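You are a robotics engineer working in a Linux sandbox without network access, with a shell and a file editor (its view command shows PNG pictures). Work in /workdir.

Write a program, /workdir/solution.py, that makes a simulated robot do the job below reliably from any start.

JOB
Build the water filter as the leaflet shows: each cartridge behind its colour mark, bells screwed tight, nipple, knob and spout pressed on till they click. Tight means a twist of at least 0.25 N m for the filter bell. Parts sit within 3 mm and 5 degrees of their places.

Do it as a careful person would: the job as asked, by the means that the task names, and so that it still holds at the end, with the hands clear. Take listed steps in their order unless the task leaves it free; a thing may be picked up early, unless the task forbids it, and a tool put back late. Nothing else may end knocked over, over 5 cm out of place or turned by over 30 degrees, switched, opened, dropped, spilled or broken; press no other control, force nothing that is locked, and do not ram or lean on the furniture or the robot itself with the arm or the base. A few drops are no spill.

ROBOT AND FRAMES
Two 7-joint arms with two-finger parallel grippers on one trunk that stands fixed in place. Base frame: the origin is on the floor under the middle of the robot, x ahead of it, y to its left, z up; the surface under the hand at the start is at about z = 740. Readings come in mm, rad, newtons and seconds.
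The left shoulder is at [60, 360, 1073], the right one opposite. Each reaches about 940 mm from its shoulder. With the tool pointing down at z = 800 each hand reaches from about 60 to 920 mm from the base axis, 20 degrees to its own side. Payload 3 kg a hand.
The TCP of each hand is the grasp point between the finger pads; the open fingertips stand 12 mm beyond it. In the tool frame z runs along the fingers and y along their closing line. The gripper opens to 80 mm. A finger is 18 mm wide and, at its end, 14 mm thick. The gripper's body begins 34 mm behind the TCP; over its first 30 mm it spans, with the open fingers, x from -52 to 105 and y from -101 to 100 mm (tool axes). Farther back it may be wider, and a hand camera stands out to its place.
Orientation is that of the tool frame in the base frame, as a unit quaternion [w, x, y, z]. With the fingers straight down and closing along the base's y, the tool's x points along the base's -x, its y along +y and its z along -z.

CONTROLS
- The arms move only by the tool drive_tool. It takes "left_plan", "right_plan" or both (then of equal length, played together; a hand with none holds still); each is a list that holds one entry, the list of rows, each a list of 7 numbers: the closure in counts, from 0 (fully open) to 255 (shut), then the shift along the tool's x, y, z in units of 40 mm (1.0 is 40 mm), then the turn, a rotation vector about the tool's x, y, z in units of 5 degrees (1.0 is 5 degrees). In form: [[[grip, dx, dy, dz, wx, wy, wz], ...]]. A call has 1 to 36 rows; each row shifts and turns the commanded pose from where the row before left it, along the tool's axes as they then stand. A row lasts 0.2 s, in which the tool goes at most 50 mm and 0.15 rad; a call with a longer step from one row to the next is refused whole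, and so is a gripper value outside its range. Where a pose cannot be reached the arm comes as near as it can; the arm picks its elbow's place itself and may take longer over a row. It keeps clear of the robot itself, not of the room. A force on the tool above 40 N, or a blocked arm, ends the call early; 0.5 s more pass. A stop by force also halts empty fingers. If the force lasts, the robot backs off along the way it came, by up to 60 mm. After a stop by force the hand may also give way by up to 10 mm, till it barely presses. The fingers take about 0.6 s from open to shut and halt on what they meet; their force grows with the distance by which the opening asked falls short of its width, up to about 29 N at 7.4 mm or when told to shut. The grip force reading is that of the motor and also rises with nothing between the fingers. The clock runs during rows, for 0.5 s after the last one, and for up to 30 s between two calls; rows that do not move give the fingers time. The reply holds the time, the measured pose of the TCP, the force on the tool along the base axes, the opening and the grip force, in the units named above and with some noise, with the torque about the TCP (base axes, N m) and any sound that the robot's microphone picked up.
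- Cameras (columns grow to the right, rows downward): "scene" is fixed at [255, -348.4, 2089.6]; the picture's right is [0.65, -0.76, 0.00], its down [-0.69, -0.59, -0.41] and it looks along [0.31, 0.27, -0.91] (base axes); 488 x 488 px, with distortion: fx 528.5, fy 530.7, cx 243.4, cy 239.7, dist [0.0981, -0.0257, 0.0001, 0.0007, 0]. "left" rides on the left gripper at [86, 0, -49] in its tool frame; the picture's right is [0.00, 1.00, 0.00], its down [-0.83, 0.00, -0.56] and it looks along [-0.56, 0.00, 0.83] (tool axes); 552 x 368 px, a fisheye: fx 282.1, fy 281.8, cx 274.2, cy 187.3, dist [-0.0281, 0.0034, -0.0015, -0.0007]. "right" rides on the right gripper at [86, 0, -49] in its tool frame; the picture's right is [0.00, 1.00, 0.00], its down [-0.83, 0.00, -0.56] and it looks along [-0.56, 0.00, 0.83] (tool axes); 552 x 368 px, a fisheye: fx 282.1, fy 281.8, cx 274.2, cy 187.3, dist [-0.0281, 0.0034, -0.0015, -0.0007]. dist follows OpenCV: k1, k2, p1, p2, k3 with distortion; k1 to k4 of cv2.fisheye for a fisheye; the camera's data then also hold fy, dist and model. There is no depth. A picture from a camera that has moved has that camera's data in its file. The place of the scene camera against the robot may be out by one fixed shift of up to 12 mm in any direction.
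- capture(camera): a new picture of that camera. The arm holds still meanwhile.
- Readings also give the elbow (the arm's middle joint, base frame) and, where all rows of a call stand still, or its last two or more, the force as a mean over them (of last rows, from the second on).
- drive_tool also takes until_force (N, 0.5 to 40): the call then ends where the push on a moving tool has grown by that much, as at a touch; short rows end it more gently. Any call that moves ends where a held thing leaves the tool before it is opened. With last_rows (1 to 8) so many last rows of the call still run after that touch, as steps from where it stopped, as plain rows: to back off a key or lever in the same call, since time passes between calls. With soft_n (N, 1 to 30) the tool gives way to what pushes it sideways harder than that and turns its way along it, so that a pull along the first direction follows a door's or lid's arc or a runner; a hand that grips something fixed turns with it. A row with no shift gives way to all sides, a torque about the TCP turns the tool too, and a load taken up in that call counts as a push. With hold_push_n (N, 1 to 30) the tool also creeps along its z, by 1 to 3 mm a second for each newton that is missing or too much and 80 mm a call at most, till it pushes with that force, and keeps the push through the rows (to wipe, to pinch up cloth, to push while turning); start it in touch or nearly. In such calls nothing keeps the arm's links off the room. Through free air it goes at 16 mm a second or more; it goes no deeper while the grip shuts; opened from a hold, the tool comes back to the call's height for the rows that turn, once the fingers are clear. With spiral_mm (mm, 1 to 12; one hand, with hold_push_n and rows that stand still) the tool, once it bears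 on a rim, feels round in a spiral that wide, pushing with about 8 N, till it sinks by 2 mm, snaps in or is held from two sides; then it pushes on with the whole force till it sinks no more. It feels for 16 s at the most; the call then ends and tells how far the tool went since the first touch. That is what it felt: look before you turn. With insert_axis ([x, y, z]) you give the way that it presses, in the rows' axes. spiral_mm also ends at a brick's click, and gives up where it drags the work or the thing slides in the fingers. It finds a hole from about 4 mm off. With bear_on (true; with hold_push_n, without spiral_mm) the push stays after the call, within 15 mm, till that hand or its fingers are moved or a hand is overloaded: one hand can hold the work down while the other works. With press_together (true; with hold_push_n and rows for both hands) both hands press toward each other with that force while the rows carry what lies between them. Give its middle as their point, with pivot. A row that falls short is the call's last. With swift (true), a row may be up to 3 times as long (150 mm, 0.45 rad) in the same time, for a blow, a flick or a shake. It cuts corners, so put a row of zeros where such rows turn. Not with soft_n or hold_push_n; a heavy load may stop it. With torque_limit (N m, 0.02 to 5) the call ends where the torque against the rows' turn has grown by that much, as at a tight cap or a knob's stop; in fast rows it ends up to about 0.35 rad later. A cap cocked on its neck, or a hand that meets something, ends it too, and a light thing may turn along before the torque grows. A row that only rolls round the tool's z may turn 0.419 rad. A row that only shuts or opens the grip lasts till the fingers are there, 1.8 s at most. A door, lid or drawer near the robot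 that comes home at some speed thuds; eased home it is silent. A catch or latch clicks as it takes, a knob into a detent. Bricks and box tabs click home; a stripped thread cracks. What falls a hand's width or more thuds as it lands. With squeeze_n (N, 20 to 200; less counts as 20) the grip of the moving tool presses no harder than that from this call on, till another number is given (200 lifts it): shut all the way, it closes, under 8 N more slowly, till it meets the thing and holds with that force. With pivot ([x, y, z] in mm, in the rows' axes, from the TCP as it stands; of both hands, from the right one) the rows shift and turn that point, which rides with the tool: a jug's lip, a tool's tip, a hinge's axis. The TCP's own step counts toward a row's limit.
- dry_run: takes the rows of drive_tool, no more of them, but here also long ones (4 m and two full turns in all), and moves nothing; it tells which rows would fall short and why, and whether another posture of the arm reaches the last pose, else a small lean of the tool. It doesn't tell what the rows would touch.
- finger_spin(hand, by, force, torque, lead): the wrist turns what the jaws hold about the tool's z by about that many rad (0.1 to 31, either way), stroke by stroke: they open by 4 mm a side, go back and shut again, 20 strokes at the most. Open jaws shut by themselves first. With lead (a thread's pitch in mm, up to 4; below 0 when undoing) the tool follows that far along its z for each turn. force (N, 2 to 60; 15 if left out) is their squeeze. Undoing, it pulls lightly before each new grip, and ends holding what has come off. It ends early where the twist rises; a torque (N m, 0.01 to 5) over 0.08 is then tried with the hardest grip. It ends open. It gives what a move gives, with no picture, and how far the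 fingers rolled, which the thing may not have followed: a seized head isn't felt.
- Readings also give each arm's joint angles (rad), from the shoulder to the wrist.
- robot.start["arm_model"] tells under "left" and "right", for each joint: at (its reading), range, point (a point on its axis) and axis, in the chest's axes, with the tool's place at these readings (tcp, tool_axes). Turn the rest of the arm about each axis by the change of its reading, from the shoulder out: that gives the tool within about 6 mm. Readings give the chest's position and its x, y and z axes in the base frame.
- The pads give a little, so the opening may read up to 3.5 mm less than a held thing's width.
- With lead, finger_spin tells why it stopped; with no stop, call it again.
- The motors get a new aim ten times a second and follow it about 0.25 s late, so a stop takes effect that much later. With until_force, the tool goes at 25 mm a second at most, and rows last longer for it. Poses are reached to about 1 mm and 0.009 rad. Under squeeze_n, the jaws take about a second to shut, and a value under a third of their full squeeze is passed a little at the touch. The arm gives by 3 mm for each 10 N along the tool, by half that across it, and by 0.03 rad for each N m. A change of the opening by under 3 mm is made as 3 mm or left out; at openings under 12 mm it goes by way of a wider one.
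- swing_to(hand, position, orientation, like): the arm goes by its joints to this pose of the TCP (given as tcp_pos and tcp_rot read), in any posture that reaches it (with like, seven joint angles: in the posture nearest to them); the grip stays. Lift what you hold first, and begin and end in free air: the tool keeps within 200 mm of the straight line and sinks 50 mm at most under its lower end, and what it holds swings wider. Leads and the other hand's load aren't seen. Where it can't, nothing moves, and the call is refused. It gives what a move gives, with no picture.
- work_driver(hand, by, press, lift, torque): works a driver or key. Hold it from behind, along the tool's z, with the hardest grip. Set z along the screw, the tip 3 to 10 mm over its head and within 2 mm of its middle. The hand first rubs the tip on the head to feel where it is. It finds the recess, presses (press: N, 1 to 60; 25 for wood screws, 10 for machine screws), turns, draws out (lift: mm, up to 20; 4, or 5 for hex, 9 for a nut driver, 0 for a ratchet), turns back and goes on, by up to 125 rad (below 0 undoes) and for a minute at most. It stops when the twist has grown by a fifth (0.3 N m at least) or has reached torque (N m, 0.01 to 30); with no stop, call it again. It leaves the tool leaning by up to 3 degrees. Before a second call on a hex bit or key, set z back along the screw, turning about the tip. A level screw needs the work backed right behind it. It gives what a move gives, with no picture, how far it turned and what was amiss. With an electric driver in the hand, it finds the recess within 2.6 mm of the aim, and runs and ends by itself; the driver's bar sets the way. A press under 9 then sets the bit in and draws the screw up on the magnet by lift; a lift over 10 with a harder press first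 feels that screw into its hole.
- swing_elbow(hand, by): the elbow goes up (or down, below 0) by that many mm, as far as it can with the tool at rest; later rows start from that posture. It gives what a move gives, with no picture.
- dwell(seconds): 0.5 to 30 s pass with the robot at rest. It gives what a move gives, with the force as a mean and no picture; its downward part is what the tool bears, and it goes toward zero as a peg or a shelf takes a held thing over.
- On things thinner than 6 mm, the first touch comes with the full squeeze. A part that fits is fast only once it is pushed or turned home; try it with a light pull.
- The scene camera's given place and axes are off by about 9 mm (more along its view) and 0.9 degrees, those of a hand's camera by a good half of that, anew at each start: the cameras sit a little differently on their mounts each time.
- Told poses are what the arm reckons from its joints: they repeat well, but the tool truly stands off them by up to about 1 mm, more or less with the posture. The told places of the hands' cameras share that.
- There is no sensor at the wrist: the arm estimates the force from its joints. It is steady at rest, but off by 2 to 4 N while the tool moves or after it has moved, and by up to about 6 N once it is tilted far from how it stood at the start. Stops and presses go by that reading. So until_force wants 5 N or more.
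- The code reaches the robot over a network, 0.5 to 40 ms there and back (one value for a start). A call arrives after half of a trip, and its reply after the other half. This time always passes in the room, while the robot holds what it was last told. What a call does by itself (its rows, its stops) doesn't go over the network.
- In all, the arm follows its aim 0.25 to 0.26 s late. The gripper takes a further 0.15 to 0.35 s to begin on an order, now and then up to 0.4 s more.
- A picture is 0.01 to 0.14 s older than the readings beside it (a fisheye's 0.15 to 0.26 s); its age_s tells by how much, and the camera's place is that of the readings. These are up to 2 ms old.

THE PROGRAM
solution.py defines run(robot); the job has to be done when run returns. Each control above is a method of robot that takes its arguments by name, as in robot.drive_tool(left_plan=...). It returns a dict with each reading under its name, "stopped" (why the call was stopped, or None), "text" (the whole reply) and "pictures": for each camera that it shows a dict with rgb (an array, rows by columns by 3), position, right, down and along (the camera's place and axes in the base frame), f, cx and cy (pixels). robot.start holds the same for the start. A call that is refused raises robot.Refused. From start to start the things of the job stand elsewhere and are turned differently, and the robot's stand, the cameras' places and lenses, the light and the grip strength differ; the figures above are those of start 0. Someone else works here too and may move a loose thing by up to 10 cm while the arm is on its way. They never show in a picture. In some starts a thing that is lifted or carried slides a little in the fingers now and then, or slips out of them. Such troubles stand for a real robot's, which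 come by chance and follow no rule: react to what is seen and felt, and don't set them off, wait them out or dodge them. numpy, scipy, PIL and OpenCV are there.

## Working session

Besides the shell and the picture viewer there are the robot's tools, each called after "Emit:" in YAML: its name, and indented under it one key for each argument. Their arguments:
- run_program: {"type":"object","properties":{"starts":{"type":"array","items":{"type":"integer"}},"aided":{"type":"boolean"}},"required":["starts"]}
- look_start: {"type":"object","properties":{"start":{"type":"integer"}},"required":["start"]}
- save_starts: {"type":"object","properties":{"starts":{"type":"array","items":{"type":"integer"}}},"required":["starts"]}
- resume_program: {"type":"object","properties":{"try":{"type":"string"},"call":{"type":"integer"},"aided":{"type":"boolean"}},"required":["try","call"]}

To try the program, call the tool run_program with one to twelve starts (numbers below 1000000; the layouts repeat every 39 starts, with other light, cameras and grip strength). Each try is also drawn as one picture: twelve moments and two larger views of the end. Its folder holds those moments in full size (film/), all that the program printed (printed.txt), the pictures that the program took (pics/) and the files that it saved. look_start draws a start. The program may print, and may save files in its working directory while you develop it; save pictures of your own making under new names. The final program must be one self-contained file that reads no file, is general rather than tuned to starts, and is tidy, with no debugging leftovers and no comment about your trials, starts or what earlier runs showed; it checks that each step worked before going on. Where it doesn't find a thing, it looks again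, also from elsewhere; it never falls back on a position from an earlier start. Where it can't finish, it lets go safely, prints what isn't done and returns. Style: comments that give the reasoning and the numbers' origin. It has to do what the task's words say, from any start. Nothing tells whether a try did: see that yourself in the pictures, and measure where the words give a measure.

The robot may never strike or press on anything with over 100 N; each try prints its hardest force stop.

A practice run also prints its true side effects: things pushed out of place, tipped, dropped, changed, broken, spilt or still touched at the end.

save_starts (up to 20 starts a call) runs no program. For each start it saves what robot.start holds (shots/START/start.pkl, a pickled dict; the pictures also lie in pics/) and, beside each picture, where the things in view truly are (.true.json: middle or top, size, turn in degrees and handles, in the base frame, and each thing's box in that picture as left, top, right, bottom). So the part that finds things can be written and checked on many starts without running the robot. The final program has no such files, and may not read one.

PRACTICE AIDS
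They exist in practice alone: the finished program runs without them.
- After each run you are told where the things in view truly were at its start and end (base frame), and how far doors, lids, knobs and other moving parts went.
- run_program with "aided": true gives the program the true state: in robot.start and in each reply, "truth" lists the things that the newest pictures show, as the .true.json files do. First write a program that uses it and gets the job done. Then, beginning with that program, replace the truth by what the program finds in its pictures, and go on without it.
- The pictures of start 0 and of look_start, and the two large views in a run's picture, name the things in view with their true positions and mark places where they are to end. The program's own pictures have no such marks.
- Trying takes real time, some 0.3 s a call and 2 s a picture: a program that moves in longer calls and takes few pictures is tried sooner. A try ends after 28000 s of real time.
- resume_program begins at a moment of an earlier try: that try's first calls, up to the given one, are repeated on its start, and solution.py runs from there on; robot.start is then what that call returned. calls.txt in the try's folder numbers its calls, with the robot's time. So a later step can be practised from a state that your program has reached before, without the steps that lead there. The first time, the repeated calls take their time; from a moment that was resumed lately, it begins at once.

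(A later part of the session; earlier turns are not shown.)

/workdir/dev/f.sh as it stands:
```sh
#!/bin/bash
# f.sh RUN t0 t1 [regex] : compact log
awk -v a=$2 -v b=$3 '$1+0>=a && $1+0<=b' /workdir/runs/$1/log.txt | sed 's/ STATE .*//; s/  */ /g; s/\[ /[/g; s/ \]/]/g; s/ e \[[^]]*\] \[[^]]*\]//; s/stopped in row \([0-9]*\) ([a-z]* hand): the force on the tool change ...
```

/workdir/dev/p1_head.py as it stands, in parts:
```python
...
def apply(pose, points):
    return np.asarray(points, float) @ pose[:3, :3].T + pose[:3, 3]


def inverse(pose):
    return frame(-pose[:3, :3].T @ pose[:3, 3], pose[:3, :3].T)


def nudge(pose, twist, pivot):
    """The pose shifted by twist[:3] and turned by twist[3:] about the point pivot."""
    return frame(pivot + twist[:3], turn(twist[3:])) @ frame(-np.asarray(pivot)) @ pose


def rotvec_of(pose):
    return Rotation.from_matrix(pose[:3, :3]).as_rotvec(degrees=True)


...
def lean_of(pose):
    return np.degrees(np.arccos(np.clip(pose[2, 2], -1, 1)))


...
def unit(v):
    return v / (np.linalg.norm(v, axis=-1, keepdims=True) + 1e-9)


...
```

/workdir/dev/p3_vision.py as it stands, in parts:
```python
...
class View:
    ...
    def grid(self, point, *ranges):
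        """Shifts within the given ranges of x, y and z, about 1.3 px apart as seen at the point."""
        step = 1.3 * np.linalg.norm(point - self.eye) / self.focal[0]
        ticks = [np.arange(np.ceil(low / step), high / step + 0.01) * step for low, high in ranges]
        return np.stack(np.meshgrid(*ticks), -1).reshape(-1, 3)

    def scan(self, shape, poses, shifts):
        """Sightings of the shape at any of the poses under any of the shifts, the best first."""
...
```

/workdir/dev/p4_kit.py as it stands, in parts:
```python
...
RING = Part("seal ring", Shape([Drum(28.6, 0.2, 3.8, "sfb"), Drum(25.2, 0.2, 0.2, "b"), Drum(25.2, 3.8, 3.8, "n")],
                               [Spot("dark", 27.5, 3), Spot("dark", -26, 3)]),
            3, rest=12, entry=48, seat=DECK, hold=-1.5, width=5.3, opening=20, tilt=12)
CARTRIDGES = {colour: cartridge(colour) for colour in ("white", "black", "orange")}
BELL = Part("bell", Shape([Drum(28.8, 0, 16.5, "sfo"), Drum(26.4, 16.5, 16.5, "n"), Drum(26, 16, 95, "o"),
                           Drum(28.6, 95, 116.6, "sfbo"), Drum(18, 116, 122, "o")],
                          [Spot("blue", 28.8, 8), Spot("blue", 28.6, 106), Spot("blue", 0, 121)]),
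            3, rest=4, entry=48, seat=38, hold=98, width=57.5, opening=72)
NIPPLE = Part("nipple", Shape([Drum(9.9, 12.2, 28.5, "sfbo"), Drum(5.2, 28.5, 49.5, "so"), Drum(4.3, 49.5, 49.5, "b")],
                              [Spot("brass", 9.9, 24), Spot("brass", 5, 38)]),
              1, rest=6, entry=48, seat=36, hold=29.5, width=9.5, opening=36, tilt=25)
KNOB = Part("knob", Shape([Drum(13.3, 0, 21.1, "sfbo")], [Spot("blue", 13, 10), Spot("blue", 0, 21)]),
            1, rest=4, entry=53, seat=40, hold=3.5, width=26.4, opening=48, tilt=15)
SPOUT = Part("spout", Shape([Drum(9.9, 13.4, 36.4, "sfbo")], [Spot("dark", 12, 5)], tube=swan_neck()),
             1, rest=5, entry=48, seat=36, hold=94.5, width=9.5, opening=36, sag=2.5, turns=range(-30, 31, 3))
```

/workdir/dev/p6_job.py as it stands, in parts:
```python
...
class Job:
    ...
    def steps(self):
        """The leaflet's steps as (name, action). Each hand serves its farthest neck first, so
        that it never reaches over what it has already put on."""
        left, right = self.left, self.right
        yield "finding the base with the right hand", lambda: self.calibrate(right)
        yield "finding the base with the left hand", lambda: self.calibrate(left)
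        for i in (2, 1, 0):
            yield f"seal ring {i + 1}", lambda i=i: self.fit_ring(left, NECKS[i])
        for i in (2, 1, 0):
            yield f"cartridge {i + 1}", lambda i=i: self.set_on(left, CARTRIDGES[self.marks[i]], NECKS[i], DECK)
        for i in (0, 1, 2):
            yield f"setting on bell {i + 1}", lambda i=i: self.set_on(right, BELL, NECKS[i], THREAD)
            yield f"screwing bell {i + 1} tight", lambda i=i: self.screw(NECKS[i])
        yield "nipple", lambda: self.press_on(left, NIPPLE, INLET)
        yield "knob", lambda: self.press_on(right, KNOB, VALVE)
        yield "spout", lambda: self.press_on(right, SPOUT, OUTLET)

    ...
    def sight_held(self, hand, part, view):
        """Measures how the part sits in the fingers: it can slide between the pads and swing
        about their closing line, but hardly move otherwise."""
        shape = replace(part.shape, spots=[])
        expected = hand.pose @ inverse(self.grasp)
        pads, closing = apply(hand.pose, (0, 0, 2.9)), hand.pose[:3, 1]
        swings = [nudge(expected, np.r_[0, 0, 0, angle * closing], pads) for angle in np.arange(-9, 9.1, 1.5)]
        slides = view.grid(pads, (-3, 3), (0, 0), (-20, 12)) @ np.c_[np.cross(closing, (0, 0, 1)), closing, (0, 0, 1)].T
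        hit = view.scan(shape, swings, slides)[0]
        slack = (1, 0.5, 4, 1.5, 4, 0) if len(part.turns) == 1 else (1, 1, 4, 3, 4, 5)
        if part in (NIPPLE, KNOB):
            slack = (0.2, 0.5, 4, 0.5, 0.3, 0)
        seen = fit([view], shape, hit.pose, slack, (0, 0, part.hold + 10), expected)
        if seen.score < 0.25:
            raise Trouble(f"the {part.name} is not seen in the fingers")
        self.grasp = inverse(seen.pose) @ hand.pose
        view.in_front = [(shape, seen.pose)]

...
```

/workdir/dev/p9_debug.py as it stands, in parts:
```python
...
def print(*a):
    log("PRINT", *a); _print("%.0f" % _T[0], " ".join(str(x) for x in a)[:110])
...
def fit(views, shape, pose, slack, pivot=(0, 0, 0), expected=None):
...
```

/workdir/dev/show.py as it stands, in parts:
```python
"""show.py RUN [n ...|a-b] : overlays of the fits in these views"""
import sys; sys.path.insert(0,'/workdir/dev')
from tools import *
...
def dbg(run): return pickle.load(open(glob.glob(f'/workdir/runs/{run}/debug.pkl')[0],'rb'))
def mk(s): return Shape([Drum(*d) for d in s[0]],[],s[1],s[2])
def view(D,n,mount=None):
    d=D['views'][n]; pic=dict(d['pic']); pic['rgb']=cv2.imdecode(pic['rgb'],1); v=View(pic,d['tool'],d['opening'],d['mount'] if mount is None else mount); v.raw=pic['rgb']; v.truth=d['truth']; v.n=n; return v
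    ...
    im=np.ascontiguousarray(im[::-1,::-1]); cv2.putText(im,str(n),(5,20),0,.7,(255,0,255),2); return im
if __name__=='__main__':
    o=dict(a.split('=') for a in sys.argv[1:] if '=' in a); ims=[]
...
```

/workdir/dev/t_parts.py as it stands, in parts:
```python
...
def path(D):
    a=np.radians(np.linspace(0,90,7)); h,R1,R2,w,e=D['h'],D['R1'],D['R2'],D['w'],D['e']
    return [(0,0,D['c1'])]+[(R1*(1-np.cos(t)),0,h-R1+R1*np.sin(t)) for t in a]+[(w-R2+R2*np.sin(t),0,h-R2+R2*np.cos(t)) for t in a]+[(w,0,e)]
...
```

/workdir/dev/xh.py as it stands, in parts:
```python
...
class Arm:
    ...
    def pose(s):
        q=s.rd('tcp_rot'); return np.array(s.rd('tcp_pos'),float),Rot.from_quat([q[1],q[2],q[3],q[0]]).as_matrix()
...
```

```bash
cd /workdir && cat > dev/t_ring.py <<'E'
import sys; sys.path.insert(0,'/workdir/dev')
from show import *
import time
for run in sorted(glob.glob('/workdir/runs/018*')+glob.glob('/workdir/runs/021*')):
    D=dbg(run.split('/')[-1]); F=D['fits']
    for i,f in enumerate(F):
        if f['name']=='ring' and f['expected'] is not None and abs(f['expected'][2,3]-774)<.01:
            v=view(D,f['n']); v.in_front=[(mk(s),p) for s,p in f['front']]; place=f['expected']; shape=replace(RING.shape,spots=[]); t=time.time()
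            flat=v.scan(shape,[place],v.grid(place[:3,3],(-1.5,1.5),(-1.5,1.5),(0,1)))[0]
            ask=[nudge(place,np.r_[0,0,0.5*a,a*np.cos(b),a*np.sin(b),0],place[:3,3]) for a in (10,15) for b in np.radians(range(0,360,30))]
            h=v.scan(shape,ask,v.grid(place[:3,3],(-1.5,1.5),(-1.5,1.5),(0,3)))[0]
            T=min((t for t in v.truth if 'ring' in t['name']),key=lambda t:np.linalg.norm(place[:3,3]-t['centre']))
            hd=np.degrees(np.arctan2(-v.tool[0,1],v.tool[1,1]))
            print(run[-11:],f['n'],'true tilt %2d z %d'%(T['tilt'],T['centre'][2]),'| old %.1f'%(f['pose'][2,3]-774),'flat %.2f'%flat.score,'askew %.2f'%h.score,'%.0f'%lean_of(h.pose),'high side %4.0f'%((np.degrees(np.arctan2(-h.pose[1,2],-h.pose[0,2]))-hd+180)%360-180),'%.1fs'%(time.time()-t))
E
python3 dev/t_ring.py
```

```text
/018_start1 46 true tilt  0 z 776 | old 0.6 flat 0.97 askew 0.83 10 high side  128 0.0s
/018_start1 66 true tilt  0 z 776 | old 1.5 flat 0.97 askew 0.86 10 high side  132 0.0s
/018_start1 86 true tilt 16 z 784 | old 6.3 flat 0.88 askew 0.91 10 high side  -64 0.0s
/018_start1 92 true tilt  0 z 776 | old 1.9 flat 0.97 askew 0.96 10 high side -154 0.0s
018_start13 46 true tilt  0 z 776 | old 1.4 flat 0.96 askew 0.84 10 high side -119 0.0s
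018_start13 66 true tilt 12 z 783 | old 9.2 flat 0.77 askew 0.94 15 high side -145 0.0s
018_start13 72 true tilt  0 z 776 | old 0.5 flat 0.98 askew 0.90 10 high side  -95 0.0s
018_start13 92 true tilt 12 z 782 | old 8.1 flat 0.81 askew 0.93 10 high side  140 0.0s
018_start13 98 true tilt  0 z 776 | old 0.7 flat 0.98 askew 0.92 10 high side  140 0.0s
/018_start2 46 true tilt  0 z 776 | old 2.2 flat 0.97 askew 0.90 10 high side -147 0.0s
/018_start2 66 true tilt 17 z 784 | old 13.0 flat 0.51 askew 0.90 15 high side -147 0.0s
/018_start2 72 true tilt  0 z 776 | old 0.5 flat 0.97 askew 0.89 10 high side  148 0.0s
/018_start2 98 true tilt  0 z 776 | old 2.2 flat 0.94 askew 0.86 10 high side -128 0.0s
021_start13 46 true tilt  0 z 776 | old 0.9 flat 0.97 askew 0.88 10 high side   60 0.0s
021_start13 66 true tilt  0 z 776 | old 0.5 flat 0.97 askew 0.88 10 high side   60 0.0s
021_start13 86 true tilt 15 z 783 | old 9.2 flat 0.73 askew 0.91 10 high side -161 0.0s
021_start13 92 true tilt 15 z 783 | old 16.7 flat 0.71 askew 0.96 15 high side  169 0.0s
021_start13 95 true tilt 15 z 783 | old 16.8 flat 0.71 askew 0.96 15 high side  169 0.0s
021_start13 101 true tilt 14 z 783 | old 16.1 flat 0.72 askew 0.97 15 high side  169 0.0s
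021_start13 104 true tilt 14 z 783 | old 16.4 flat 0.68 askew 0.97 15 high side  169 0.0s
021_start13 110 true tilt 14 z 783 | old 16.5 flat 0.71 askew 0.97 15 high side  169 0.0s
021_start22 46 true tilt  0 z 776 | old 0.2 flat 0.97 askew 0.82 10 high side  -44 0.0s
021_start22 66 true tilt  0 z 776 | old 1.7 flat 0.97 askew 0.89 10 high side   97 0.0s
021_start22 86 true tilt  0 z 776 | old 1.1 flat 0.97 askew 0.90 10 high side   97 0.0s
/021_start3 46 true tilt 16 z 784 | old 10.8 flat 0.62 askew 0.93 10 high side -143 0.0s
/021_start3 52 true tilt 12 z 783 | old 6.4 flat 0.79 askew 0.97 10 high side -173 0.0s
/021_start3 56 true tilt 12 z 783 | old 7.5 flat 0.78 askew 0.97 15 high side -173 0.0s
/021_start3 62 true tilt 12 z 782 | old 6.5 flat 0.82 askew 0.97 10 high side -173 0.0s
/021_start3 66 true tilt 12 z 782 | old 6.7 flat 0.80 askew 0.97 15 high side -174 0.0s
/021_start3 72 true tilt 11 z 782 | old 6.5 flat 0.85 askew 0.97 10 high side -173 0.0s
/021_start4 46 true tilt 15 z 783 | old 3.4 flat 0.91 askew 0.92 10 high side  -86 0.0s
/021_start4 66 true tilt 13 z 783 | old 6.6 flat 0.88 askew 0.96 10 high side  -91 0.0s
/021_start4 72 true tilt  0 z 776 | old 0.7 flat 0.97 askew 0.93 10 high side -151 0.0s
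/021_start4 92 true tilt  0 z 776 | old 1.4 flat 0.97 askew 0.91 10 high side  128 0.0s
/021_start5 46 true tilt  0 z 776 | old 0.2 flat 0.97 askew 0.81 10 high side -178 0.0s
/021_start5 66 true tilt  0 z 776 | old 0.5 flat 0.96 askew 0.83 10 high side   96 0.0s
/021_start5 86 true tilt  0 z 776 | old 1.5 flat 0.97 askew 0.87 10 high side   50 0.0s
/021_start6 46 true tilt  0 z 776 | old 1.5 flat 0.97 askew 0.85 10 high side   67 0.0s
/021_start6 66 true tilt  0 z 776 | old 1.0 flat 0.96 askew 0.88 10 high side  -83 0.0s
/021_start6 86 true tilt  0 z 776 | old -0.1 flat 0.96 askew 0.85 10 high side   56 0.0s
/021_start8 46 true tilt  0 z 776 | old 0.7 flat 0.97 askew 0.88 10 high side   60 0.0s
/021_start8 66 true tilt 16 z 784 | old 9.9 flat 0.69 askew 0.88 15 high side -152 0.0s
/021_start8 72 true tilt 15 z 783 | old 16.0 flat 0.65 askew 0.96 15 high side  174 0.0s
/021_start8 75 true tilt 15 z 783 | old 15.7 flat 0.66 askew 0.96 15 high side  174 0.0s
/021_start8 81 true tilt 14 z 783 | old 15.9 flat 0.64 askew 0.96 15 high side  173 0.0s
/021_start8 85 true tilt 14 z 783 | old 15.7 flat 0.64 askew 0.96 15 high side  174 0.0s
/021_start8 91 true tilt 14 z 783 | old 15.5 flat 0.66 askew 0.97 15 high side  173 0.0s
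/021_start9 46 true tilt  0 z 776 | old -0.4 flat 0.91 askew 0.76 10 high side    7 0.0s
/021_start9 66 true tilt 15 z 783 | old 8.4 flat 0.66 askew 0.84 10 high side -177 0.0s
/021_start9 72 true tilt 15 z 783 | old 16.7 flat 0.74 askew 0.96 10 high side -178 0.0s
/021_start9 75 true tilt 15 z 783 | old 16.6 flat 0.74 askew 0.96 10 high side -178 0.0s
/021_start9 81 true tilt 14 z 783 | old 16.5 flat 0.76 askew 0.97 15 high side -177 0.0s
/021_start9 84 true tilt 14 z 783 | old 16.5 flat 0.78 askew 0.97 15 high side -177 0.0s
/021_start9 90 true tilt 13 z 783 | old 13.2 flat 0.80 askew 0.97 10 high side -178 0.0s
```

```bash
cd /workdir && W=260 dev/f.sh 021_start4 340 470 ; echo; W=220 dev/f.sh 021_start6 432 460
```

```text
 342.0 #192 r [818.8 -258.9 853.4] hd8 tl0 F [-0.25, 0.28, 3.62] o 72.3 g 0.0 
 342.0 fit bell v193 sc 0.78 [818.17 -259.16 744.03] lean [-0. 0.] yaw 7.6 vs exp [0.05 -0.18 0.02] [-0. -0. 0.] | err [-0.83 0.84 0.03] tilt 0 yaw -91.0
 343.9 #194 r [818.9 -259.2 853.5] hd8 tl0 F [-0.3, 0.21, 3.35] o 57.0 g 31.0 
 345.4 #195 r [818.8 -259. 878.1] hd8 tl0 F [-0.43, 1.27, -0.33] o 57.0 g 30.9 
 348.6 #196 r [729.4 -37.7 1035.4] hd36 tl0 F [-1.29, 0.84, 0.15] o 57.0 g 30.9 
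 348.6 fit bell v197 sc 0.79 [728.89 -38.11 926.8] lean [-0.35 -0.11] yaw 35.7 vs exp [0.04 -0.24 0.89] [-0.22 -0.32 0.] | err [-0.48 -0.23 0.8] tilt 0 yaw -63.0
 348.6 fit base v197 sc 0.87 [724.91 -22.2 739.86] lean [0. 0.] yaw -91.2 vs exp [-0.94 0.13 -0.14] [0. -0. 0.34] | err [-1.09 0.8 -0.14] tilt 0 yaw -92.0
 350.8 #198 r [750.8 -22.2 908.4] hd37 tl0 F [-0.21, -0.04, -1.21] o 57.0 g 31.2 
 350.8 fit bell v199 sc 0.78 [751.56 -20.75 800.37] lean [-1.17 -1.17] yaw 36.6 vs exp [2.61 0.81 0.56] [0.4 -1.54 0.] | err [-0.66 1.02 1.34] tilt 0 yaw -62.0
 350.8 fit base v199 sc 0.87 [725.5 -22.32 739.77] lean [0. 0.] yaw -91.3 vs exp [0.14 -0.46 -0.23] [0. -0. -0.13] | err [-0.5 0.68 -0.23] tilt 0 yaw -92.0
 352.2 #200 r [750.1 -22.3 902.3] hd36 tl2 F [-0.46, 0.25, 1.33] o 57.0 g 30.7 
 353.6 #201 r [750.5 -22.2 898.] hd36 tl2 F [-0.6, 1.0, 2.9] o 57.0 g 31.1 ["TOUCH row 4
 353.6 PRINT setting on bell 2: the bell stopped on the rim
 354.9 #202 r [750.6 -22.2 927.7] hd36 tl2 F [-1.4, 1.2, -0.2] o 57.0 g 31.0 
 357.0 #203 r [717.1 -46.5 1032.9] hd36 tl2 F [-0.19, 0.19, 1.32] o 57.0 g 30.9 
 357.0 fit bell v204 sc 0.80 [714.37 -49.82 924.67] lean [0.86 1.44] yaw 36.1 vs exp [-2.16 -0.86 -0.22] [-0.42 1.34 0.] | err [-0.73 -0.31 0.64] tilt 2 yaw -63.0
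 357.0 fit base v204 sc 0.88 [724.51 -21.96 740.] lean [0. 0.] yaw -91.1 vs exp [-0.38 0.67 0.] [0. -0. 0.23] | err [-1.49 1.04 0.] tilt 0 yaw -92.0
 359.2 #205 r [750.3 -21.3 908.8] hd36 tl0 F [-0.96, 1.11, 1.05] o 57.0 g 30.9 
 359.2 fit bell v206 sc 0.78 [749.13 -21.25 800.19] lean [-0.08 -0.16] yaw 36.3 vs exp [-0.16 0.41 -0.29] [0. 0.11 0.] | err [-0.95 0.59 1.19] tilt 0 yaw -63.0
 359.2 fit base v206 sc 0.88 [725.8 -22.07 739.9] lean [0. 0.] yaw -91.3 vs exp [0.11 0.24 -0.1] [0. -0. -0.22] | err [-0.2 0.93 -0.1] tilt 0 yaw -92.0
 360.6 #207 r [750.8 -22.4 902.1] hd36 tl0 F [-1.23, 1.18, 0.55] o 57.0 g 30.8 
 362.1 #208 r [750.8 -22.9 894.3] hd36 tl0 F [-2.1, 0.0, 2.0] o 57.0 g 31.3 ["TOUCH row 5
 363.2 #209 r [750.8 -22.9 894.3] hd36 tl0 F [-1.48, 0.39, 1.83] o 72.0 g 0.0 
 364.6 #210 r [751.2 -22.5 919.3] hd36 tl0 F [-0.93, 1.5, 1.63] o 72.0 g 0.0 
 366.1 #211 r [747.3 -24. 963.1] hd36 tl1 F [-0.85, 1.29, 1.83] o 72.0 g 0.1 
 366.1 fit base v212 sc 0.86 [725.98 -21.89 739.93] lean [0. 0.] yaw -91.2 vs exp [-0.19 0.18 -0.07] [0. -0. 0.16] | err [-1.02 1.11 -0.07] tilt 0 yaw -92.0
 366.1 fit bell v212 sc 0.81 [749.81 -22.23 785.57] lean [0.02 -0.44] yaw 178.8 vs exp [0.17 -0.14 0.57] [-0.44 -0.03 0.] | err [-1.17 0.31 0.57] tilt 0 yaw -63.0
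 366.1 STEP screwing bell 2 tight call 212
 366.9 #213 r [747.3 -24. 962.9] hd36 tl1 F [-0.65, 1.32, 1.93] o 72.0 g 0.0 
 368.3 #214 r [750. -22. 951.2] hd26 tl0 F [-1.14, 0.03, 2.0] o 72.0 g 0.0 
 368.3 fit base v215 sc 0.87 [725.9 -22.06 739.99] lean [0. 0.] yaw -91.1 vs exp [0.18 -0.08 -0.01] [0. -0. 0.03] | err [-1.1 0.94 -0.01] tilt 0 yaw -92.0
 369.5 #216 r [749.8 -22.4 931.2] hd26 tl0 F [-0.79, 1.36, 1.39] o 72.0 g 0.0 
 372.0 #217 r [749.9 -22.7 895.9] hd26 tl0 F [-1.57, 0.36, 2.61] o 72.0 g 0.1 
 436.0 #218 r [753.3 -22.7 890.4] hd16 tl1 F [-0.58, 0.44, 1.24] o 72.6 g 0.0 ['fingers rolled: 13.718', 'strokes: 7']
 436.7 #219 r [753.3 -22.8 890.4] hd16 tl0 F [-0.59, 0.87, 1.3] o 72.6 g 0.1 
 438.9 #220 r [753.2 -23.6 939.9] hd26 tl1 F [-0.1, 0.04, 0.31] o 72.6 g 0.1 
 438.9 PRINT screwing bell 2 tight: the bell is not tight yet
 440.2 #221 r [753. -22.9 970.4] hd26 tl1 F [-1.7, 0.8, 1.2] o 72.6 g 0.1 
 440.9 #222 r [753. -23. 970.2] hd26 tl1 F [-1.71, 0.77, 1.22] o 72.6 g 0.1 
 442.0 #223 r [749.8 -21.9 951.] hd26 tl0 F [-1.78, 1.64, 2.31] o 72.6 g 0.0 
 442.0 fit base v224 sc 0.88 [726.48 -22.23 739.91] lean [0. 0.] yaw -91.7 vs exp [0.15 0.59 -0.09] [0. -0. 0.42] | err [-0.52 0.77 -0.09] tilt 0 yaw -92.0
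 443.3 #225 r [750.3 -23. 931.4] hd26 tl0 F [-0.37, 1.09, 1.25] o 72.6 g 0.0 
 445.8 #226 r [750.1 -22.8 896.] hd26 tl0 F [-0.25, 0.9, 1.47] o 72.6 g 0.0 
 458.3 #227 r [750.6 -23.7 896.] hd26 tl0 F [-0.73, 1.22, 1.85] o 72.0 g 0.0 ['fingers rolled: 0.0', 'strokes: 2', 'stopped: the twist at the wrist rose to the torque asked for']
 459.1 #228 r [750.6 -23.7 896.] hd26 tl0 F [-0.72, 1.16, 1.83] o 72.0 g 0.0 
 461.2 #229 r [750.7 -23.9 946.] hd25 tl0 F [-1.4, -0.15, 1.73] o 72.0 g 0.1 
 462.7 #230 r [750.1 -22.5 955.5] hd25 tl0 F [-0.31, 0.48, 0.0] o 72.0 g 0.1 
 462.7 fit base v231 sc 0.88 [726.32 -21.78 739.81] lean [0. 0.] yaw -91.8 vs exp [-0.45 -0.17 -0.19] [0. -0. -0.12] | err [-0.68 1.22 -0.19] tilt 0 yaw -92.0
 462.7 fit bell v231 sc 0.77 [750.18 -22.35 778.09] lean [0.05 -0.44] yaw 178.2 vs exp [0.13 -0.19 0.09] [-0.44 -0.06 0.] | err [-0.77 1.19 0.09] tilt 0 yaw -73.0
 462.7 STEP setting on bell 3 call 231
 465.6 #232 r [618.6 -343.1 1061.1] hd0 tl0 F [-2.01, 1.37, 0.64] o 72.0 g 0.0 

 433.6 #218 r [771. -262.3 853.4] hd8 tl0 F [-0.5, -0.63, -0.3] o 57.0 g 32.1 
 435.1 #219 r [770.6 -262.4 878.3] hd8 tl0 F [-1.1, 0.45, -0.59] o 57.0 g 31.8 
 437.8 #220 r [651.7 -127.6 1034.9] hd37 tl0 F [-0.41, 0.58, -0.81] o 57.0 g 31.9 
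 437.8 fit bell v221 sc 0.75 [655.86 -124.88 926.87] lean [-2.83 -2.05] yaw 37.1 vs exp [5.32 -0.47 1.36] [-0.15 -3.35 -0.] | err [1.9 0.98 1.76] tilt 0 yaw -64.0
 437.8 fit base v221 sc 0.77 [652.17 -24.99 739.94] lean [0. 0.] yaw -92.9 vs exp [-0.64 0.26 -0.06] [-0. -0. -0.15] | err [-0.83 -0.99 -0.06] tilt 0 yaw -93.0
 440.0 #222 r [673.1 -110.9 908.1] hd37 tl3 F [-0.09, -0.22, -1.09] o 57.0 g 31.6 
 440.0 fit bell v223 sc 0.79 [672.28 -112.05 799.95] lean [-0.16 -0.06] yaw 37.2 vs exp [0.4 0.17 -0.02] [0.16 -0.22 -0.] | err [2.12 0.9 0.94] tilt 3 yaw -64.0
 440.0 fit base v223 sc 0.77 [653.18 -25.19 740.16] lean [0. 0.] yaw -92.8 vs exp [1.38 -0.09 0.16] [0. 0. 0.08] | err [0.18 -1.19 0.16] tilt 0 yaw -93.0
 441.4 #224 r [674.1 -111.7 901.9] hd37 tl4 F [1.07, 0.49, -1.22] o 57.0 g 31.5 
 442.7 #225 r [674.1 -111.8 898.7] hd37 tl3 F [0.6, 0.7, 0.0] o 57.0 g 32.3 ["TOUCH row 4
 442.7 PRINT setting on bell 3: the bell stopped on the rim
 444.0 #226 r [674.3 -111.4 928.] hd37 tl3 F [-1.3, -0.6, -1.5] o 57.0 g 32.2 
 446.2 #227 r [630. -144.2 1033.3] hd37 tl4 F [-1.05, -0.45, -0.81] o 57.0 g 32.3 
 446.2 fit bell v228 sc 0.82 [624.64 -148.25 925.03] lean [2.16 1.61] yaw 37.2 vs exp [-4.76 0.24 -0.14] [-0.03 2.53 -0.] | err [-0.1 -0.56 0.96] tilt 3 yaw -64.0
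 446.2 fit base v228 sc 0.81 [651.92 -23.98 740.06] lean [0. 0.] yaw -92.7 vs exp [0.55 0.55 0.06] [-0. 0. 0.09] | err [-1.08 0.02 0.06] tilt 0 yaw -93.0
 448.5 #229 r [673.9 -109.5 908.2] hd37 tl1 F [-1.06, 0.21, -1.94] o 57.0 g 31.1 
 448.5 fit bell v230 sc 0.81 [673.25 -110.57 800.2] lean [-0.32 -0.12] yaw 37.1 vs exp [0.07 -0.46 0.47] [-0.12 -0.12 0.] | err [-0.09 -0.69 1.2] tilt 0 yaw -64.0
 448.5 fit base v230 sc 0.81 [653.38 -24.04 740.02] lean [0. 0.] yaw -92.7 vs exp [0.05 0.3 0.02] [0. 0. -0.04] | err [0.38 -0.04 0.02] tilt 0 yaw -93.0
 449.9 #231 r [673.9 -109.7 902.] hd37 tl1 F [-1.8, 0.57, 0.04] o 57.0 g 31.4 
 451.3 #232 r [673.9 -110.4 894.3] hd37 tl1 F [-1.5, -0.8, -0.1] o 57.0 g 32.1 ["TOUCH row 4
 452.2 #233 r [674.5 -109.6 894.3] hd37 tl1 F [-2.09, -0.63, 0.4] o 72.0 g 0.0 
 453.6 #234 r [674.1 -110.2 919.4] hd37 tl1 F [-0.12, 0.52, -1.27] o 72.0 g 0.1 
 455.1 #235 r [666.9 -115.6 963.4] hd37 tl1 F [-0.07, 0.44, -0.65] o 72.0 g 0.1 
 455.1 fit base v236 sc 0.78 [653.43 -25.03 740.29] lean [0. 0.] yaw -92.7 vs exp [0.99 0.1 0.29] [-0. 0. 0.08] | err [-0.57 -1.03 0.29] tilt 0 yaw -93.0
 455.1 fit bell v236 sc 0.86 [672.69 -112.36 785.19] lean [0.31 0.57] yaw 177.3 vs exp [0.71 0.33 0.19] [0.59 -0.28 -0.] | err [0.01 -0.75 0.18] tilt 0 yaw -64.0
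 455.1 STEP screwing bell 3 tight call 236
 455.9 #237 r [666.9 -115.6 963.3] hd37 tl1 F [0.21, 0.42, -0.5] o 72.0 g 0.0 
 457.2 #238 r [672.9 -111.6 949.9] hd22 tl0 F [-0.6, -0.37, 0.15] o 72.0 g 0.1 
 457.2 fit base v239 sc 0.80 [653.3 -24.49 740.24] lean [0. 0.] yaw -92.6 vs exp [0.76 -0.09 0.24] [-0. 0. 0.09] | err [-0.7 -0.49 0.24] tilt 0 yaw -93.0
 458.4 #240 r [673.9 -112.2 931.5] hd22 tl0 F [-0.23, 0.78, -0.96] o 72.0 g 0.0 
```

```bash
cd /workdir && cat > dev/t_held.py <<'E'
import sys; sys.path.insert(0,'/workdir/dev')
from show import *
PARTS={'ring':RING,'cartridge':CARTRIDGES['white'],'bell':BELL,'nipple':NIPPLE,'knob':KNOB,'spout':SPOUT}
CEN={"ring": (0, 0, 2), "cartridge": (0, 0, 48), "bell": (0, 0, 59.3), "knob": (0, 0, 11), "base": (0, 0, 29), "nipple": (0, 0, 24), "spout": (29, 0, 73.3)}
def cases(pats):
  for run in sorted(g for p in pats for g in glob.glob(f'/workdir/runs/{p}*')):
    D=dbg(run.split('/')[-1]); F=D['fits']; grasp=None
    for i,f in enumerate(F):
        if f['name']=='base': continue
        if f['expected'] is None: grasp=None; continue
        if f['front']: continue
        v=view(D,f['n'])
        if grasp is None: grasp=inverse(f['expected'])@v.tool
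        b=F[i+1] if i+1<len(F) and F[i+1]['name']=='base' else None
        yield run[-11:],f,v,v.tool@inverse(grasp),b
def err(v,name,pose):
    c=apply(pose,CEN[name]); T=min((t for t in v.truth if name in t['name']),key=lambda t:np.linalg.norm(c-t['centre']))
    ah=unit(-v.tool[:3,0]*(1,1,0)); R=np.array([ah,np.cross((0,0,1),ah),(0,0,1)]); return R@(c-T['centre']),T['tilt']
if __name__=='__main__':
  np.set_printoptions(precision=1,floatmode='fixed',sign=' ')
  out=[]
  for run,f,v,expected,b in cases(sys.argv[1:]):
    part=PARTS[f['name']]; shape=replace(part.shape,spots=[]); pv=(0,0,part.hold+10)
    h=v.scan(shape,[expected],v.grid(expected[:3,3],(0,0),(0,0),(-3,3)))[0]
    t=fit([v],shape,h.pose,(.2,.5,2,.3,.2,0 if part is not SPOUT else 2),pv,expected)
    e0,tl=err(v,f['name'],expected); e1,_=err(v,f['name'],t.pose); e2,_=err(v,f['name'],f['pose'])
    out.append((f['name'],run,f['n'],'tilt %d'%tl,'exp',e0,'%.1f'%lean_of(expected),'| tight %.2f'%t.score,e1,'%.1f'%lean_of(t.pose),'| loose %.2f'%f['score'],e2,'%.1f'%lean_of(f['pose']),f['score']-t.score,e0,e1,e2))
  for n in PARTS:
    o=[x for x in out if x[0]==n]
    if not o: continue
    d=np.array([x[13] for x in o]); ok=d<.1
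    print(n,len(o),'gain',np.round(np.percentile(d,[0,50,80,90,95]),2).astype(str),*[(k,np.array([x[j] for x in o])[ok].mean(0),np.array([x[j] for x in o])[ok].std(0)) for k,j in(('exp',14),('tight',15),('loose',16))])
    for x in o:
        if x[13]>.07: print('   ',*x[1:13])
E
python3 dev/t_held.py 018 019 020 021 | sed 's/array//g'
```

```text
ring 62 gain ['-0.04' '0.06' '0.24' '0.27' '0.39'] ('exp', ([-1.1,  0.6, -0.8]), ([ 0.5,  1.1,  0.7])) ('tight', ([-1.1,  0.3,  1.4]), ([ 0.5,  0.9,  0.5])) ('loose', ([-0.5,  0.5,  1.0]), ([ 0.7,  0.9,  0.5]))
    /018_start1 40 tilt 0 exp [-1.4  1.2 -0.6] 0.3 | tight 0.64 [-1.3  1.0  1.6] 0.1 | loose 0.73 [-1.2  0.9  1.7] 1.0
    /018_start1 78 tilt 4 exp [-0.5 -0.3 -0.8] 0.3 | tight 0.36 [-0.5 -0.1 -0.2] 0.4 | loose 0.85 [ 1.0  0.8  0.6] 3.6
    /018_start1 80 tilt 2 exp [ 2.2 -0.2  3.7] 3.7 | tight 0.40 [ 2.2 -0.5  2.8] 3.7 | loose 0.66 [ 1.9  0.6 -0.1] 0.9
    018_start13 40 tilt 0 exp [-0.6  0.7 -1.9] 1.0 | tight 0.51 [-0.5  0.0  0.4] 0.9 | loose 0.73 [ 0.7 -0.4  0.4] 0.3
    018_start13 86 tilt 0 exp [-1.5 -1.6  0.9] 0.3 | tight 0.50 [-1.5 -1.1  1.7] 0.5 | loose 0.72 [ 0.2 -0.3  1.3] 0.1
    /018_start2 38 tilt 11 exp [ 4.0 -0.6  3.4] 0.2 | tight 0.24 [ 3.9 -0.4  1.0] 0.3 | loose 0.82 [ 2.2 -0.6 -1.0] 10.4
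    /018_start2 40 tilt 1 exp [ 2.3 -0.3  4.4] 10.0 | tight 0.37 [ 2.4 -0.0  3.5] 9.9 | loose 0.78 [-0.7  0.3  0.0] 0.6
    /018_start2 92 tilt 1 exp [-1.3 -1.2 -1.5] 2.2 | tight 0.43 [-1.4 -1.4  0.2] 2.1 | loose 0.66 [-0.9  0.0  0.5] 0.4
    021_start13 58 tilt 3 exp [ 0.1  1.3 -0.5] 0.2 | tight 0.85 [ 0.1  0.4  0.5] 0.5 | loose 0.92 [ 0.4  0.5  1.0] 3.2
    021_start13 78 tilt 2 exp [-1.9 -0.9 -1.4] 0.2 | tight 0.81 [-1.8  0.5  2.0] 0.1 | loose 0.89 [ 0.3 -0.1  0.9] 1.4
    021_start13 80 tilt 0 exp [-1.8 -1.2 -1.6] 1.3 | tight 0.56 [-1.7 -1.1  1.9] 1.3 | loose 0.68 [ 0.2 -0.5  0.9] 0.3
    021_start22 38 tilt 1 exp [-0.3  0.2 -0.6] 0.1 | tight 0.55 [-0.2 -0.6  1.1] 0.5 | loose 0.69 [-0.0 -0.1 -2.0] 6.8
    021_start22 40 tilt 3 exp [ 1.0  0.4  0.8] 6.5 | tight 0.54 [ 0.7  0.6  3.7] 6.6 | loose 0.70 [ 0.4  0.4  1.5] 2.4
    021_start22 58 tilt 1 exp [-1.8 -1.7 -1.4] 0.2 | tight 0.47 [-1.8 -1.9  1.6] 0.3 | loose 0.56 [-0.2 -1.0  1.8] 1.1
    021_start22 60 tilt 2 exp [-1.5 -1.0 -1.5] 1.1 | tight 0.30 [-1.4 -0.7 -2.9] 1.0 | loose 0.54 [ 2.6  0.0  0.9] 0.9
    /021_start4 58 tilt 1 exp [-1.0 -1.4 -1.9] 0.2 | tight 0.63 [-0.9 -0.9  0.5] 0.1 | loose 0.88 [ 1.6 -0.3 -0.5] 1.5
    /021_start4 60 tilt 0 exp [-0.7 -1.2 -1.2] 1.2 | tight 0.35 [-0.7 -1.0  1.0] 1.3 | loose 0.52 [ 1.2  0.1  0.7] 1.1
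    /021_start5 78 tilt 2 exp [-0.2  0.1 -1.6] 0.3 | tight 0.59 [-0.1  0.3  1.6] 0.3 | loose 0.83 [ 1.8  1.0  1.2] 1.2
    /021_start5 80 tilt 1 exp [-0.6 -0.4 -1.3] 0.8 | tight 0.38 [-0.5 -0.2  1.8] 0.9 | loose 0.64 [ 1.7  0.5  1.4] 0.3
    /021_start6 60 tilt 1 exp [-0.9  1.2 -0.6] 0.8 | tight 0.42 [-0.9  1.2  1.7] 0.7 | loose 0.68 [ 0.5  1.0  1.5] 0.6
    /021_start6 78 tilt 1 exp [-2.8 -0.9 -0.5] 0.1 | tight 0.40 [-2.8 -0.7  2.1] 0.3 | loose 0.53 [-1.6 -0.1  2.6] 1.9
    /021_start6 80 tilt 2 exp [-2.5 -0.4 -0.9] 1.9 | tight 0.30 [-2.5 -0.2  1.9] 1.9 | loose 0.57 [ 1.6  0.9  1.7] 0.7
    /021_start8 38 tilt 4 exp [-1.4  0.6 -2.4] 0.4 | tight 0.47 [-1.5  1.0  0.5] 0.5 | loose 0.87 [-2.3  0.5  1.1] 3.3
    /021_start8 40 tilt 1 exp [-1.4  1.1 -1.6] 3.4 | tight 0.57 [-1.4  0.5  1.7] 3.1 | loose 0.74 [-1.2  1.8  1.2] 0.5
    /021_start9 38 tilt 2 exp [-0.3 -1.3 -0.9] 0.2 | tight 0.51 [-0.3 -0.8 -0.2] 0.2 | loose 0.84 [ 1.0  0.3 -0.2] 2.3
    /021_start9 40 tilt 0 exp [-0.8 -0.6 -1.0] 2.3 | tight 0.42 [-0.8 -0.3 -0.3] 2.2 | loose 0.72 [-0.1  1.5  0.2] 0.1
cartridge 42 gain ['-0.14' '0.01' '0.02' '0.03' '0.04'] ('exp', ([ 0.7,  0.0,  0.1]), ([ 0.9,  0.6,  0.9])) ('tight', ([ 0.5,  0.7,  0.0]), ([ 0.8,  0.7,  0.5])) ('loose', ([ 0.2,  0.8,  0.9]), ([ 0.9,  0.8,  1.0]))
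bell 36 gain ['-0.1' '0.02' '0.05' '0.06' '0.16'] ('exp', ([-0.5, -0.1, -0.6]), ([ 0.6,  0.7,  0.5])) ('tight', ([-0.3, -0.1, -0.6]), ([ 0.6,  0.8,  0.5])) ('loose', ([-0.3, -0.2,  0.3]), ([ 0.8,  0.8,  0.4]))
    018_start13 193 tilt 3 exp [-3.6 -1.3  2.5] 0.8 | tight 0.38 [-3.7 -1.4 -0.8] 0.8 | loose 0.80 [-0.5 -1.2  0.4] 3.6
    018_start13 195 tilt 1 exp [-3.4 -0.6  2.8] 4.4 | tight 0.38 [-3.3 -0.7  4.0] 4.3 | loose 0.83 [-0.8 -0.9  0.4] 0.3
    /021_start6 230 tilt 0 exp [-0.3 -0.1 -0.9] 0.8 | tight 0.74 [-0.5 -0.3 -1.1] 0.8 | loose 0.81 [-0.5 -0.5  0.5] 0.3
nipple 22 gain ['-0.01' '0.01' '0.04' '0.1' '0.11'] ('exp', ([-0.1,  0.0, -0.5]), ([ 1.3,  0.4,  0.4])) ('tight', ([-0.0,  0.5,  0.5]), ([ 1.3,  0.6,  0.6])) ('loose', ([ 0.0,  0.5,  0.5]), ([ 1.2,  0.6,  0.6]))
    019_start13 40 tilt 1 exp [ 0.0  0.1  0.2] 0.4 | tight 0.66 [ 0.1 -0.3  0.6] 0.4 | loose 0.77 [ 1.6 -0.1 -0.1] 0.2
    /019_start2 40 tilt 2 exp [-2.1  0.1 -0.9] 1.4 | tight 0.58 [-2.1  0.7  0.1] 1.4 | loose 0.69 [-0.0  0.7 -0.7] 0.9
    /021_start4 276 tilt 1 exp [-1.2 -0.1 -0.3] 0.2 | tight 0.30 [-1.2 -0.0 -0.2] 0.2 | loose 0.73 [-1.1  1.5  0.6] 0.2
knob 24 gain ['-0.02' '0.0' '0.02' '0.07' '0.09'] ('exp', ([ 0.3, -0.2, -0.4]), ([ 0.6,  0.4,  0.7])) ('tight', ([ 0.3, -0.2,  0.8]), ([ 0.6,  0.5,  0.5])) ('loose', ([ 0.4, -0.2,  0.7]), ([ 0.6,  0.5,  0.5]))
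    /019_start1 48 tilt 0 exp [ 0.9  0.2 -0.8] 0.2 | tight 0.78 [ 0.8  0.2  0.2] 0.2 | loose 0.89 [ 1.5  0.1 -0.6] 3.2
    019_start13 56 tilt 0 exp [ 0.4 -0.6 -1.5] 0.4 | tight 0.82 [ 0.3 -0.6  1.0] 0.4 | loose 0.92 [ 1.1 -0.6  0.2] 2.2
    019_start13 58 tilt 2 exp [-0.1 -0.6 -0.7] 2.2 | tight 0.81 [-0.3 -0.6  1.6] 2.3 | loose 0.89 [ 0.9 -0.6  0.8] 0.2
spout 22 gain ['-0.04' '0.01' '0.09' '0.12' '0.14'] ('exp', ([ 0.5, -0.3, -0.2]), ([ 0.5,  0.5,  0.4])) ('tight', ([ 0.5, -0.3,  0.1]), ([ 0.4,  0.6,  0.5])) ('loose', ([ 0.5, -0.2,  0.1]), ([ 0.5,  0.6,  0.6]))
    019_start13 83 tilt 1 exp [ 1.3 -0.3 -0.7] 0.2 | tight 0.59 [ 1.3 -0.0 -1.4] 0.3 | loose 0.73 [ 0.3 -0.0  0.3] 0.3
    /019_start2 83 tilt 4 exp [ 0.2  0.3  9.9] 0.1 | tight 0.28 [ 0.4  0.9  7.4] 0.1 | loose 0.50 [ 0.3 -1.1 -3.7] 2.2
    021_start22 305 tilt 0 exp [ 0.1 -1.5  0.7] 0.2 | tight 0.53 [-0.0 -1.7  2.5] 0.3 | loose 0.65 [ 0.7 -1.8  0.8] 0.3
    021_start22 307 tilt 0 exp [-0.1 -0.8  0.7] 0.2 | tight 0.55 [-0.3 -1.2  2.5] 0.3 | loose 0.67 [ 0.7 -1.2  0.4] 0.2
    /021_start6 315 tilt 0 exp [-0.1 -0.8 -0.2] 0.3 | tight 0.51 [-0.1 -0.7  1.2] 0.2 | loose 0.61 [ 0.9 -0.7 -0.4] 0.2
```

```bash
cd /workdir && cat > dev/t_held2.py <<'E'
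import sys; sys.path.insert(0,'/workdir/dev')
from t_held import *
import time
np.set_printoptions(precision=1,floatmode='fixed',sign=' ')
for run,f,v,expected,b in cases(sys.argv[1:]):
    if f['name']!='spout': continue
    part=SPOUT; shape=replace(part.shape,spots=[]); pv=(0,0,part.hold+10); t=time.time()
    pads, closing = apply(v.tool, (0, 0, 2.9)), v.tool[:3, 1]
    poses=[nudge(expected,np.r_[0,0,drop,angle*closing+(0,0,yaw)],pads) for angle in np.arange(-9,9.1,1.5) for yaw in range(-8,9,2) for drop in (-16,-8,0,8)]
    slides = v.grid(pads, (-3, 3), (0, 0), (-4,4)) @ np.c_[np.cross(closing, (0, 0, 1)), closing, (0, 0, 1)].T
    h=v.scan(shape,poses,slides)[0]; s=fit([v],shape,h.pose,(1,1,8,3,4,5),pv,expected)
    print(run,f['n'],'hit %.2f'%h.score,'fit %.2f'%s.score,*err(v,'spout',s.pose),'%.1f'%lean_of(s.pose),rotvec_of(inverse(expected)@s.pose),'old %.2f'%f['score'],'%.1fs'%(time.time()-t))
E
python3 dev/t_held2.py 019 021
```

```text
/019_start1 74 hit 0.72 fit 0.75 [ 0.2  0.0 -0.3] 1 0.6 [-0.1 -0.2 -0.3] old 0.75 1.8s
/019_start1 76 hit 0.63 fit 0.57 [ 3.3  1.3 -3.6] 0 0.7 [ 0.7 -0.2 -2.1] old 0.64 1.8s
019_start13 83 hit 0.77 fit 0.75 [ 1.1  0.8 -0.8] 1 0.3 [ 0.0 -0.1 -2.1] old 0.73 2.4s
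/019_start2 83 hit 0.48 fit 0.50 [ 0.5 -1.5 -1.9] 4 3.7 [-0.8  3.6  4.9] old 0.50 2.0s
019_start22 97 hit 0.76 fit 0.75 [ 2.0 -0.5  0.1] 0 0.2 [-0.3 -0.1 -1.1] old 0.74 2.1s
019_start22 99 hit 0.70 fit 0.71 [ 1.7 -0.3 -0.2] 0 0.1 [-0.3 -0.1 -0.9] old 0.73 2.1s
021_start22 305 hit 0.65 fit 0.62 [ 1.0 -1.7  0.0] 0 0.5 [ 0.5  0.3  0.3] old 0.65 2.1s
021_start22 307 hit 0.66 fit 0.66 [ 0.7 -1.2  0.4] 0 0.1 [-0.1  0.2 -0.3] old 0.67 2.1s
/021_start4 330 hit 0.68 fit 0.69 [ 0.4  0.1  0.1] 0 0.3 [ 0.1 -0.2 -0.6] old 0.70 2.0s
/021_start4 332 hit 0.64 fit 0.61 [ 1.4  0.1 -5.0] 0 0.9 [-0.1  0.9 -0.8] old 0.64 2.0s
/021_start5 309 hit 0.64 fit 0.64 [ 0.3  0.5 -0.4] 0 0.1 [ 0.0 -0.2 -0.3] old 0.65 2.2s
/021_start5 311 hit 0.61 fit 0.61 [ 0.6  0.2 -1.2] 0 0.5 [ 0.0 -0.1 -1.0] old 0.63 2.1s
/021_start6 313 hit 0.65 fit 0.67 [-0.1 -0.2  0.4] 1 0.4 [-0.3 -0.1 -0.6] old 0.68 2.5s
/021_start6 315 hit 0.60 fit 0.60 [ 0.9 -0.7 -0.5] 0 0.1 [-0.3  0.0 -0.8] old 0.61 2.4s
```

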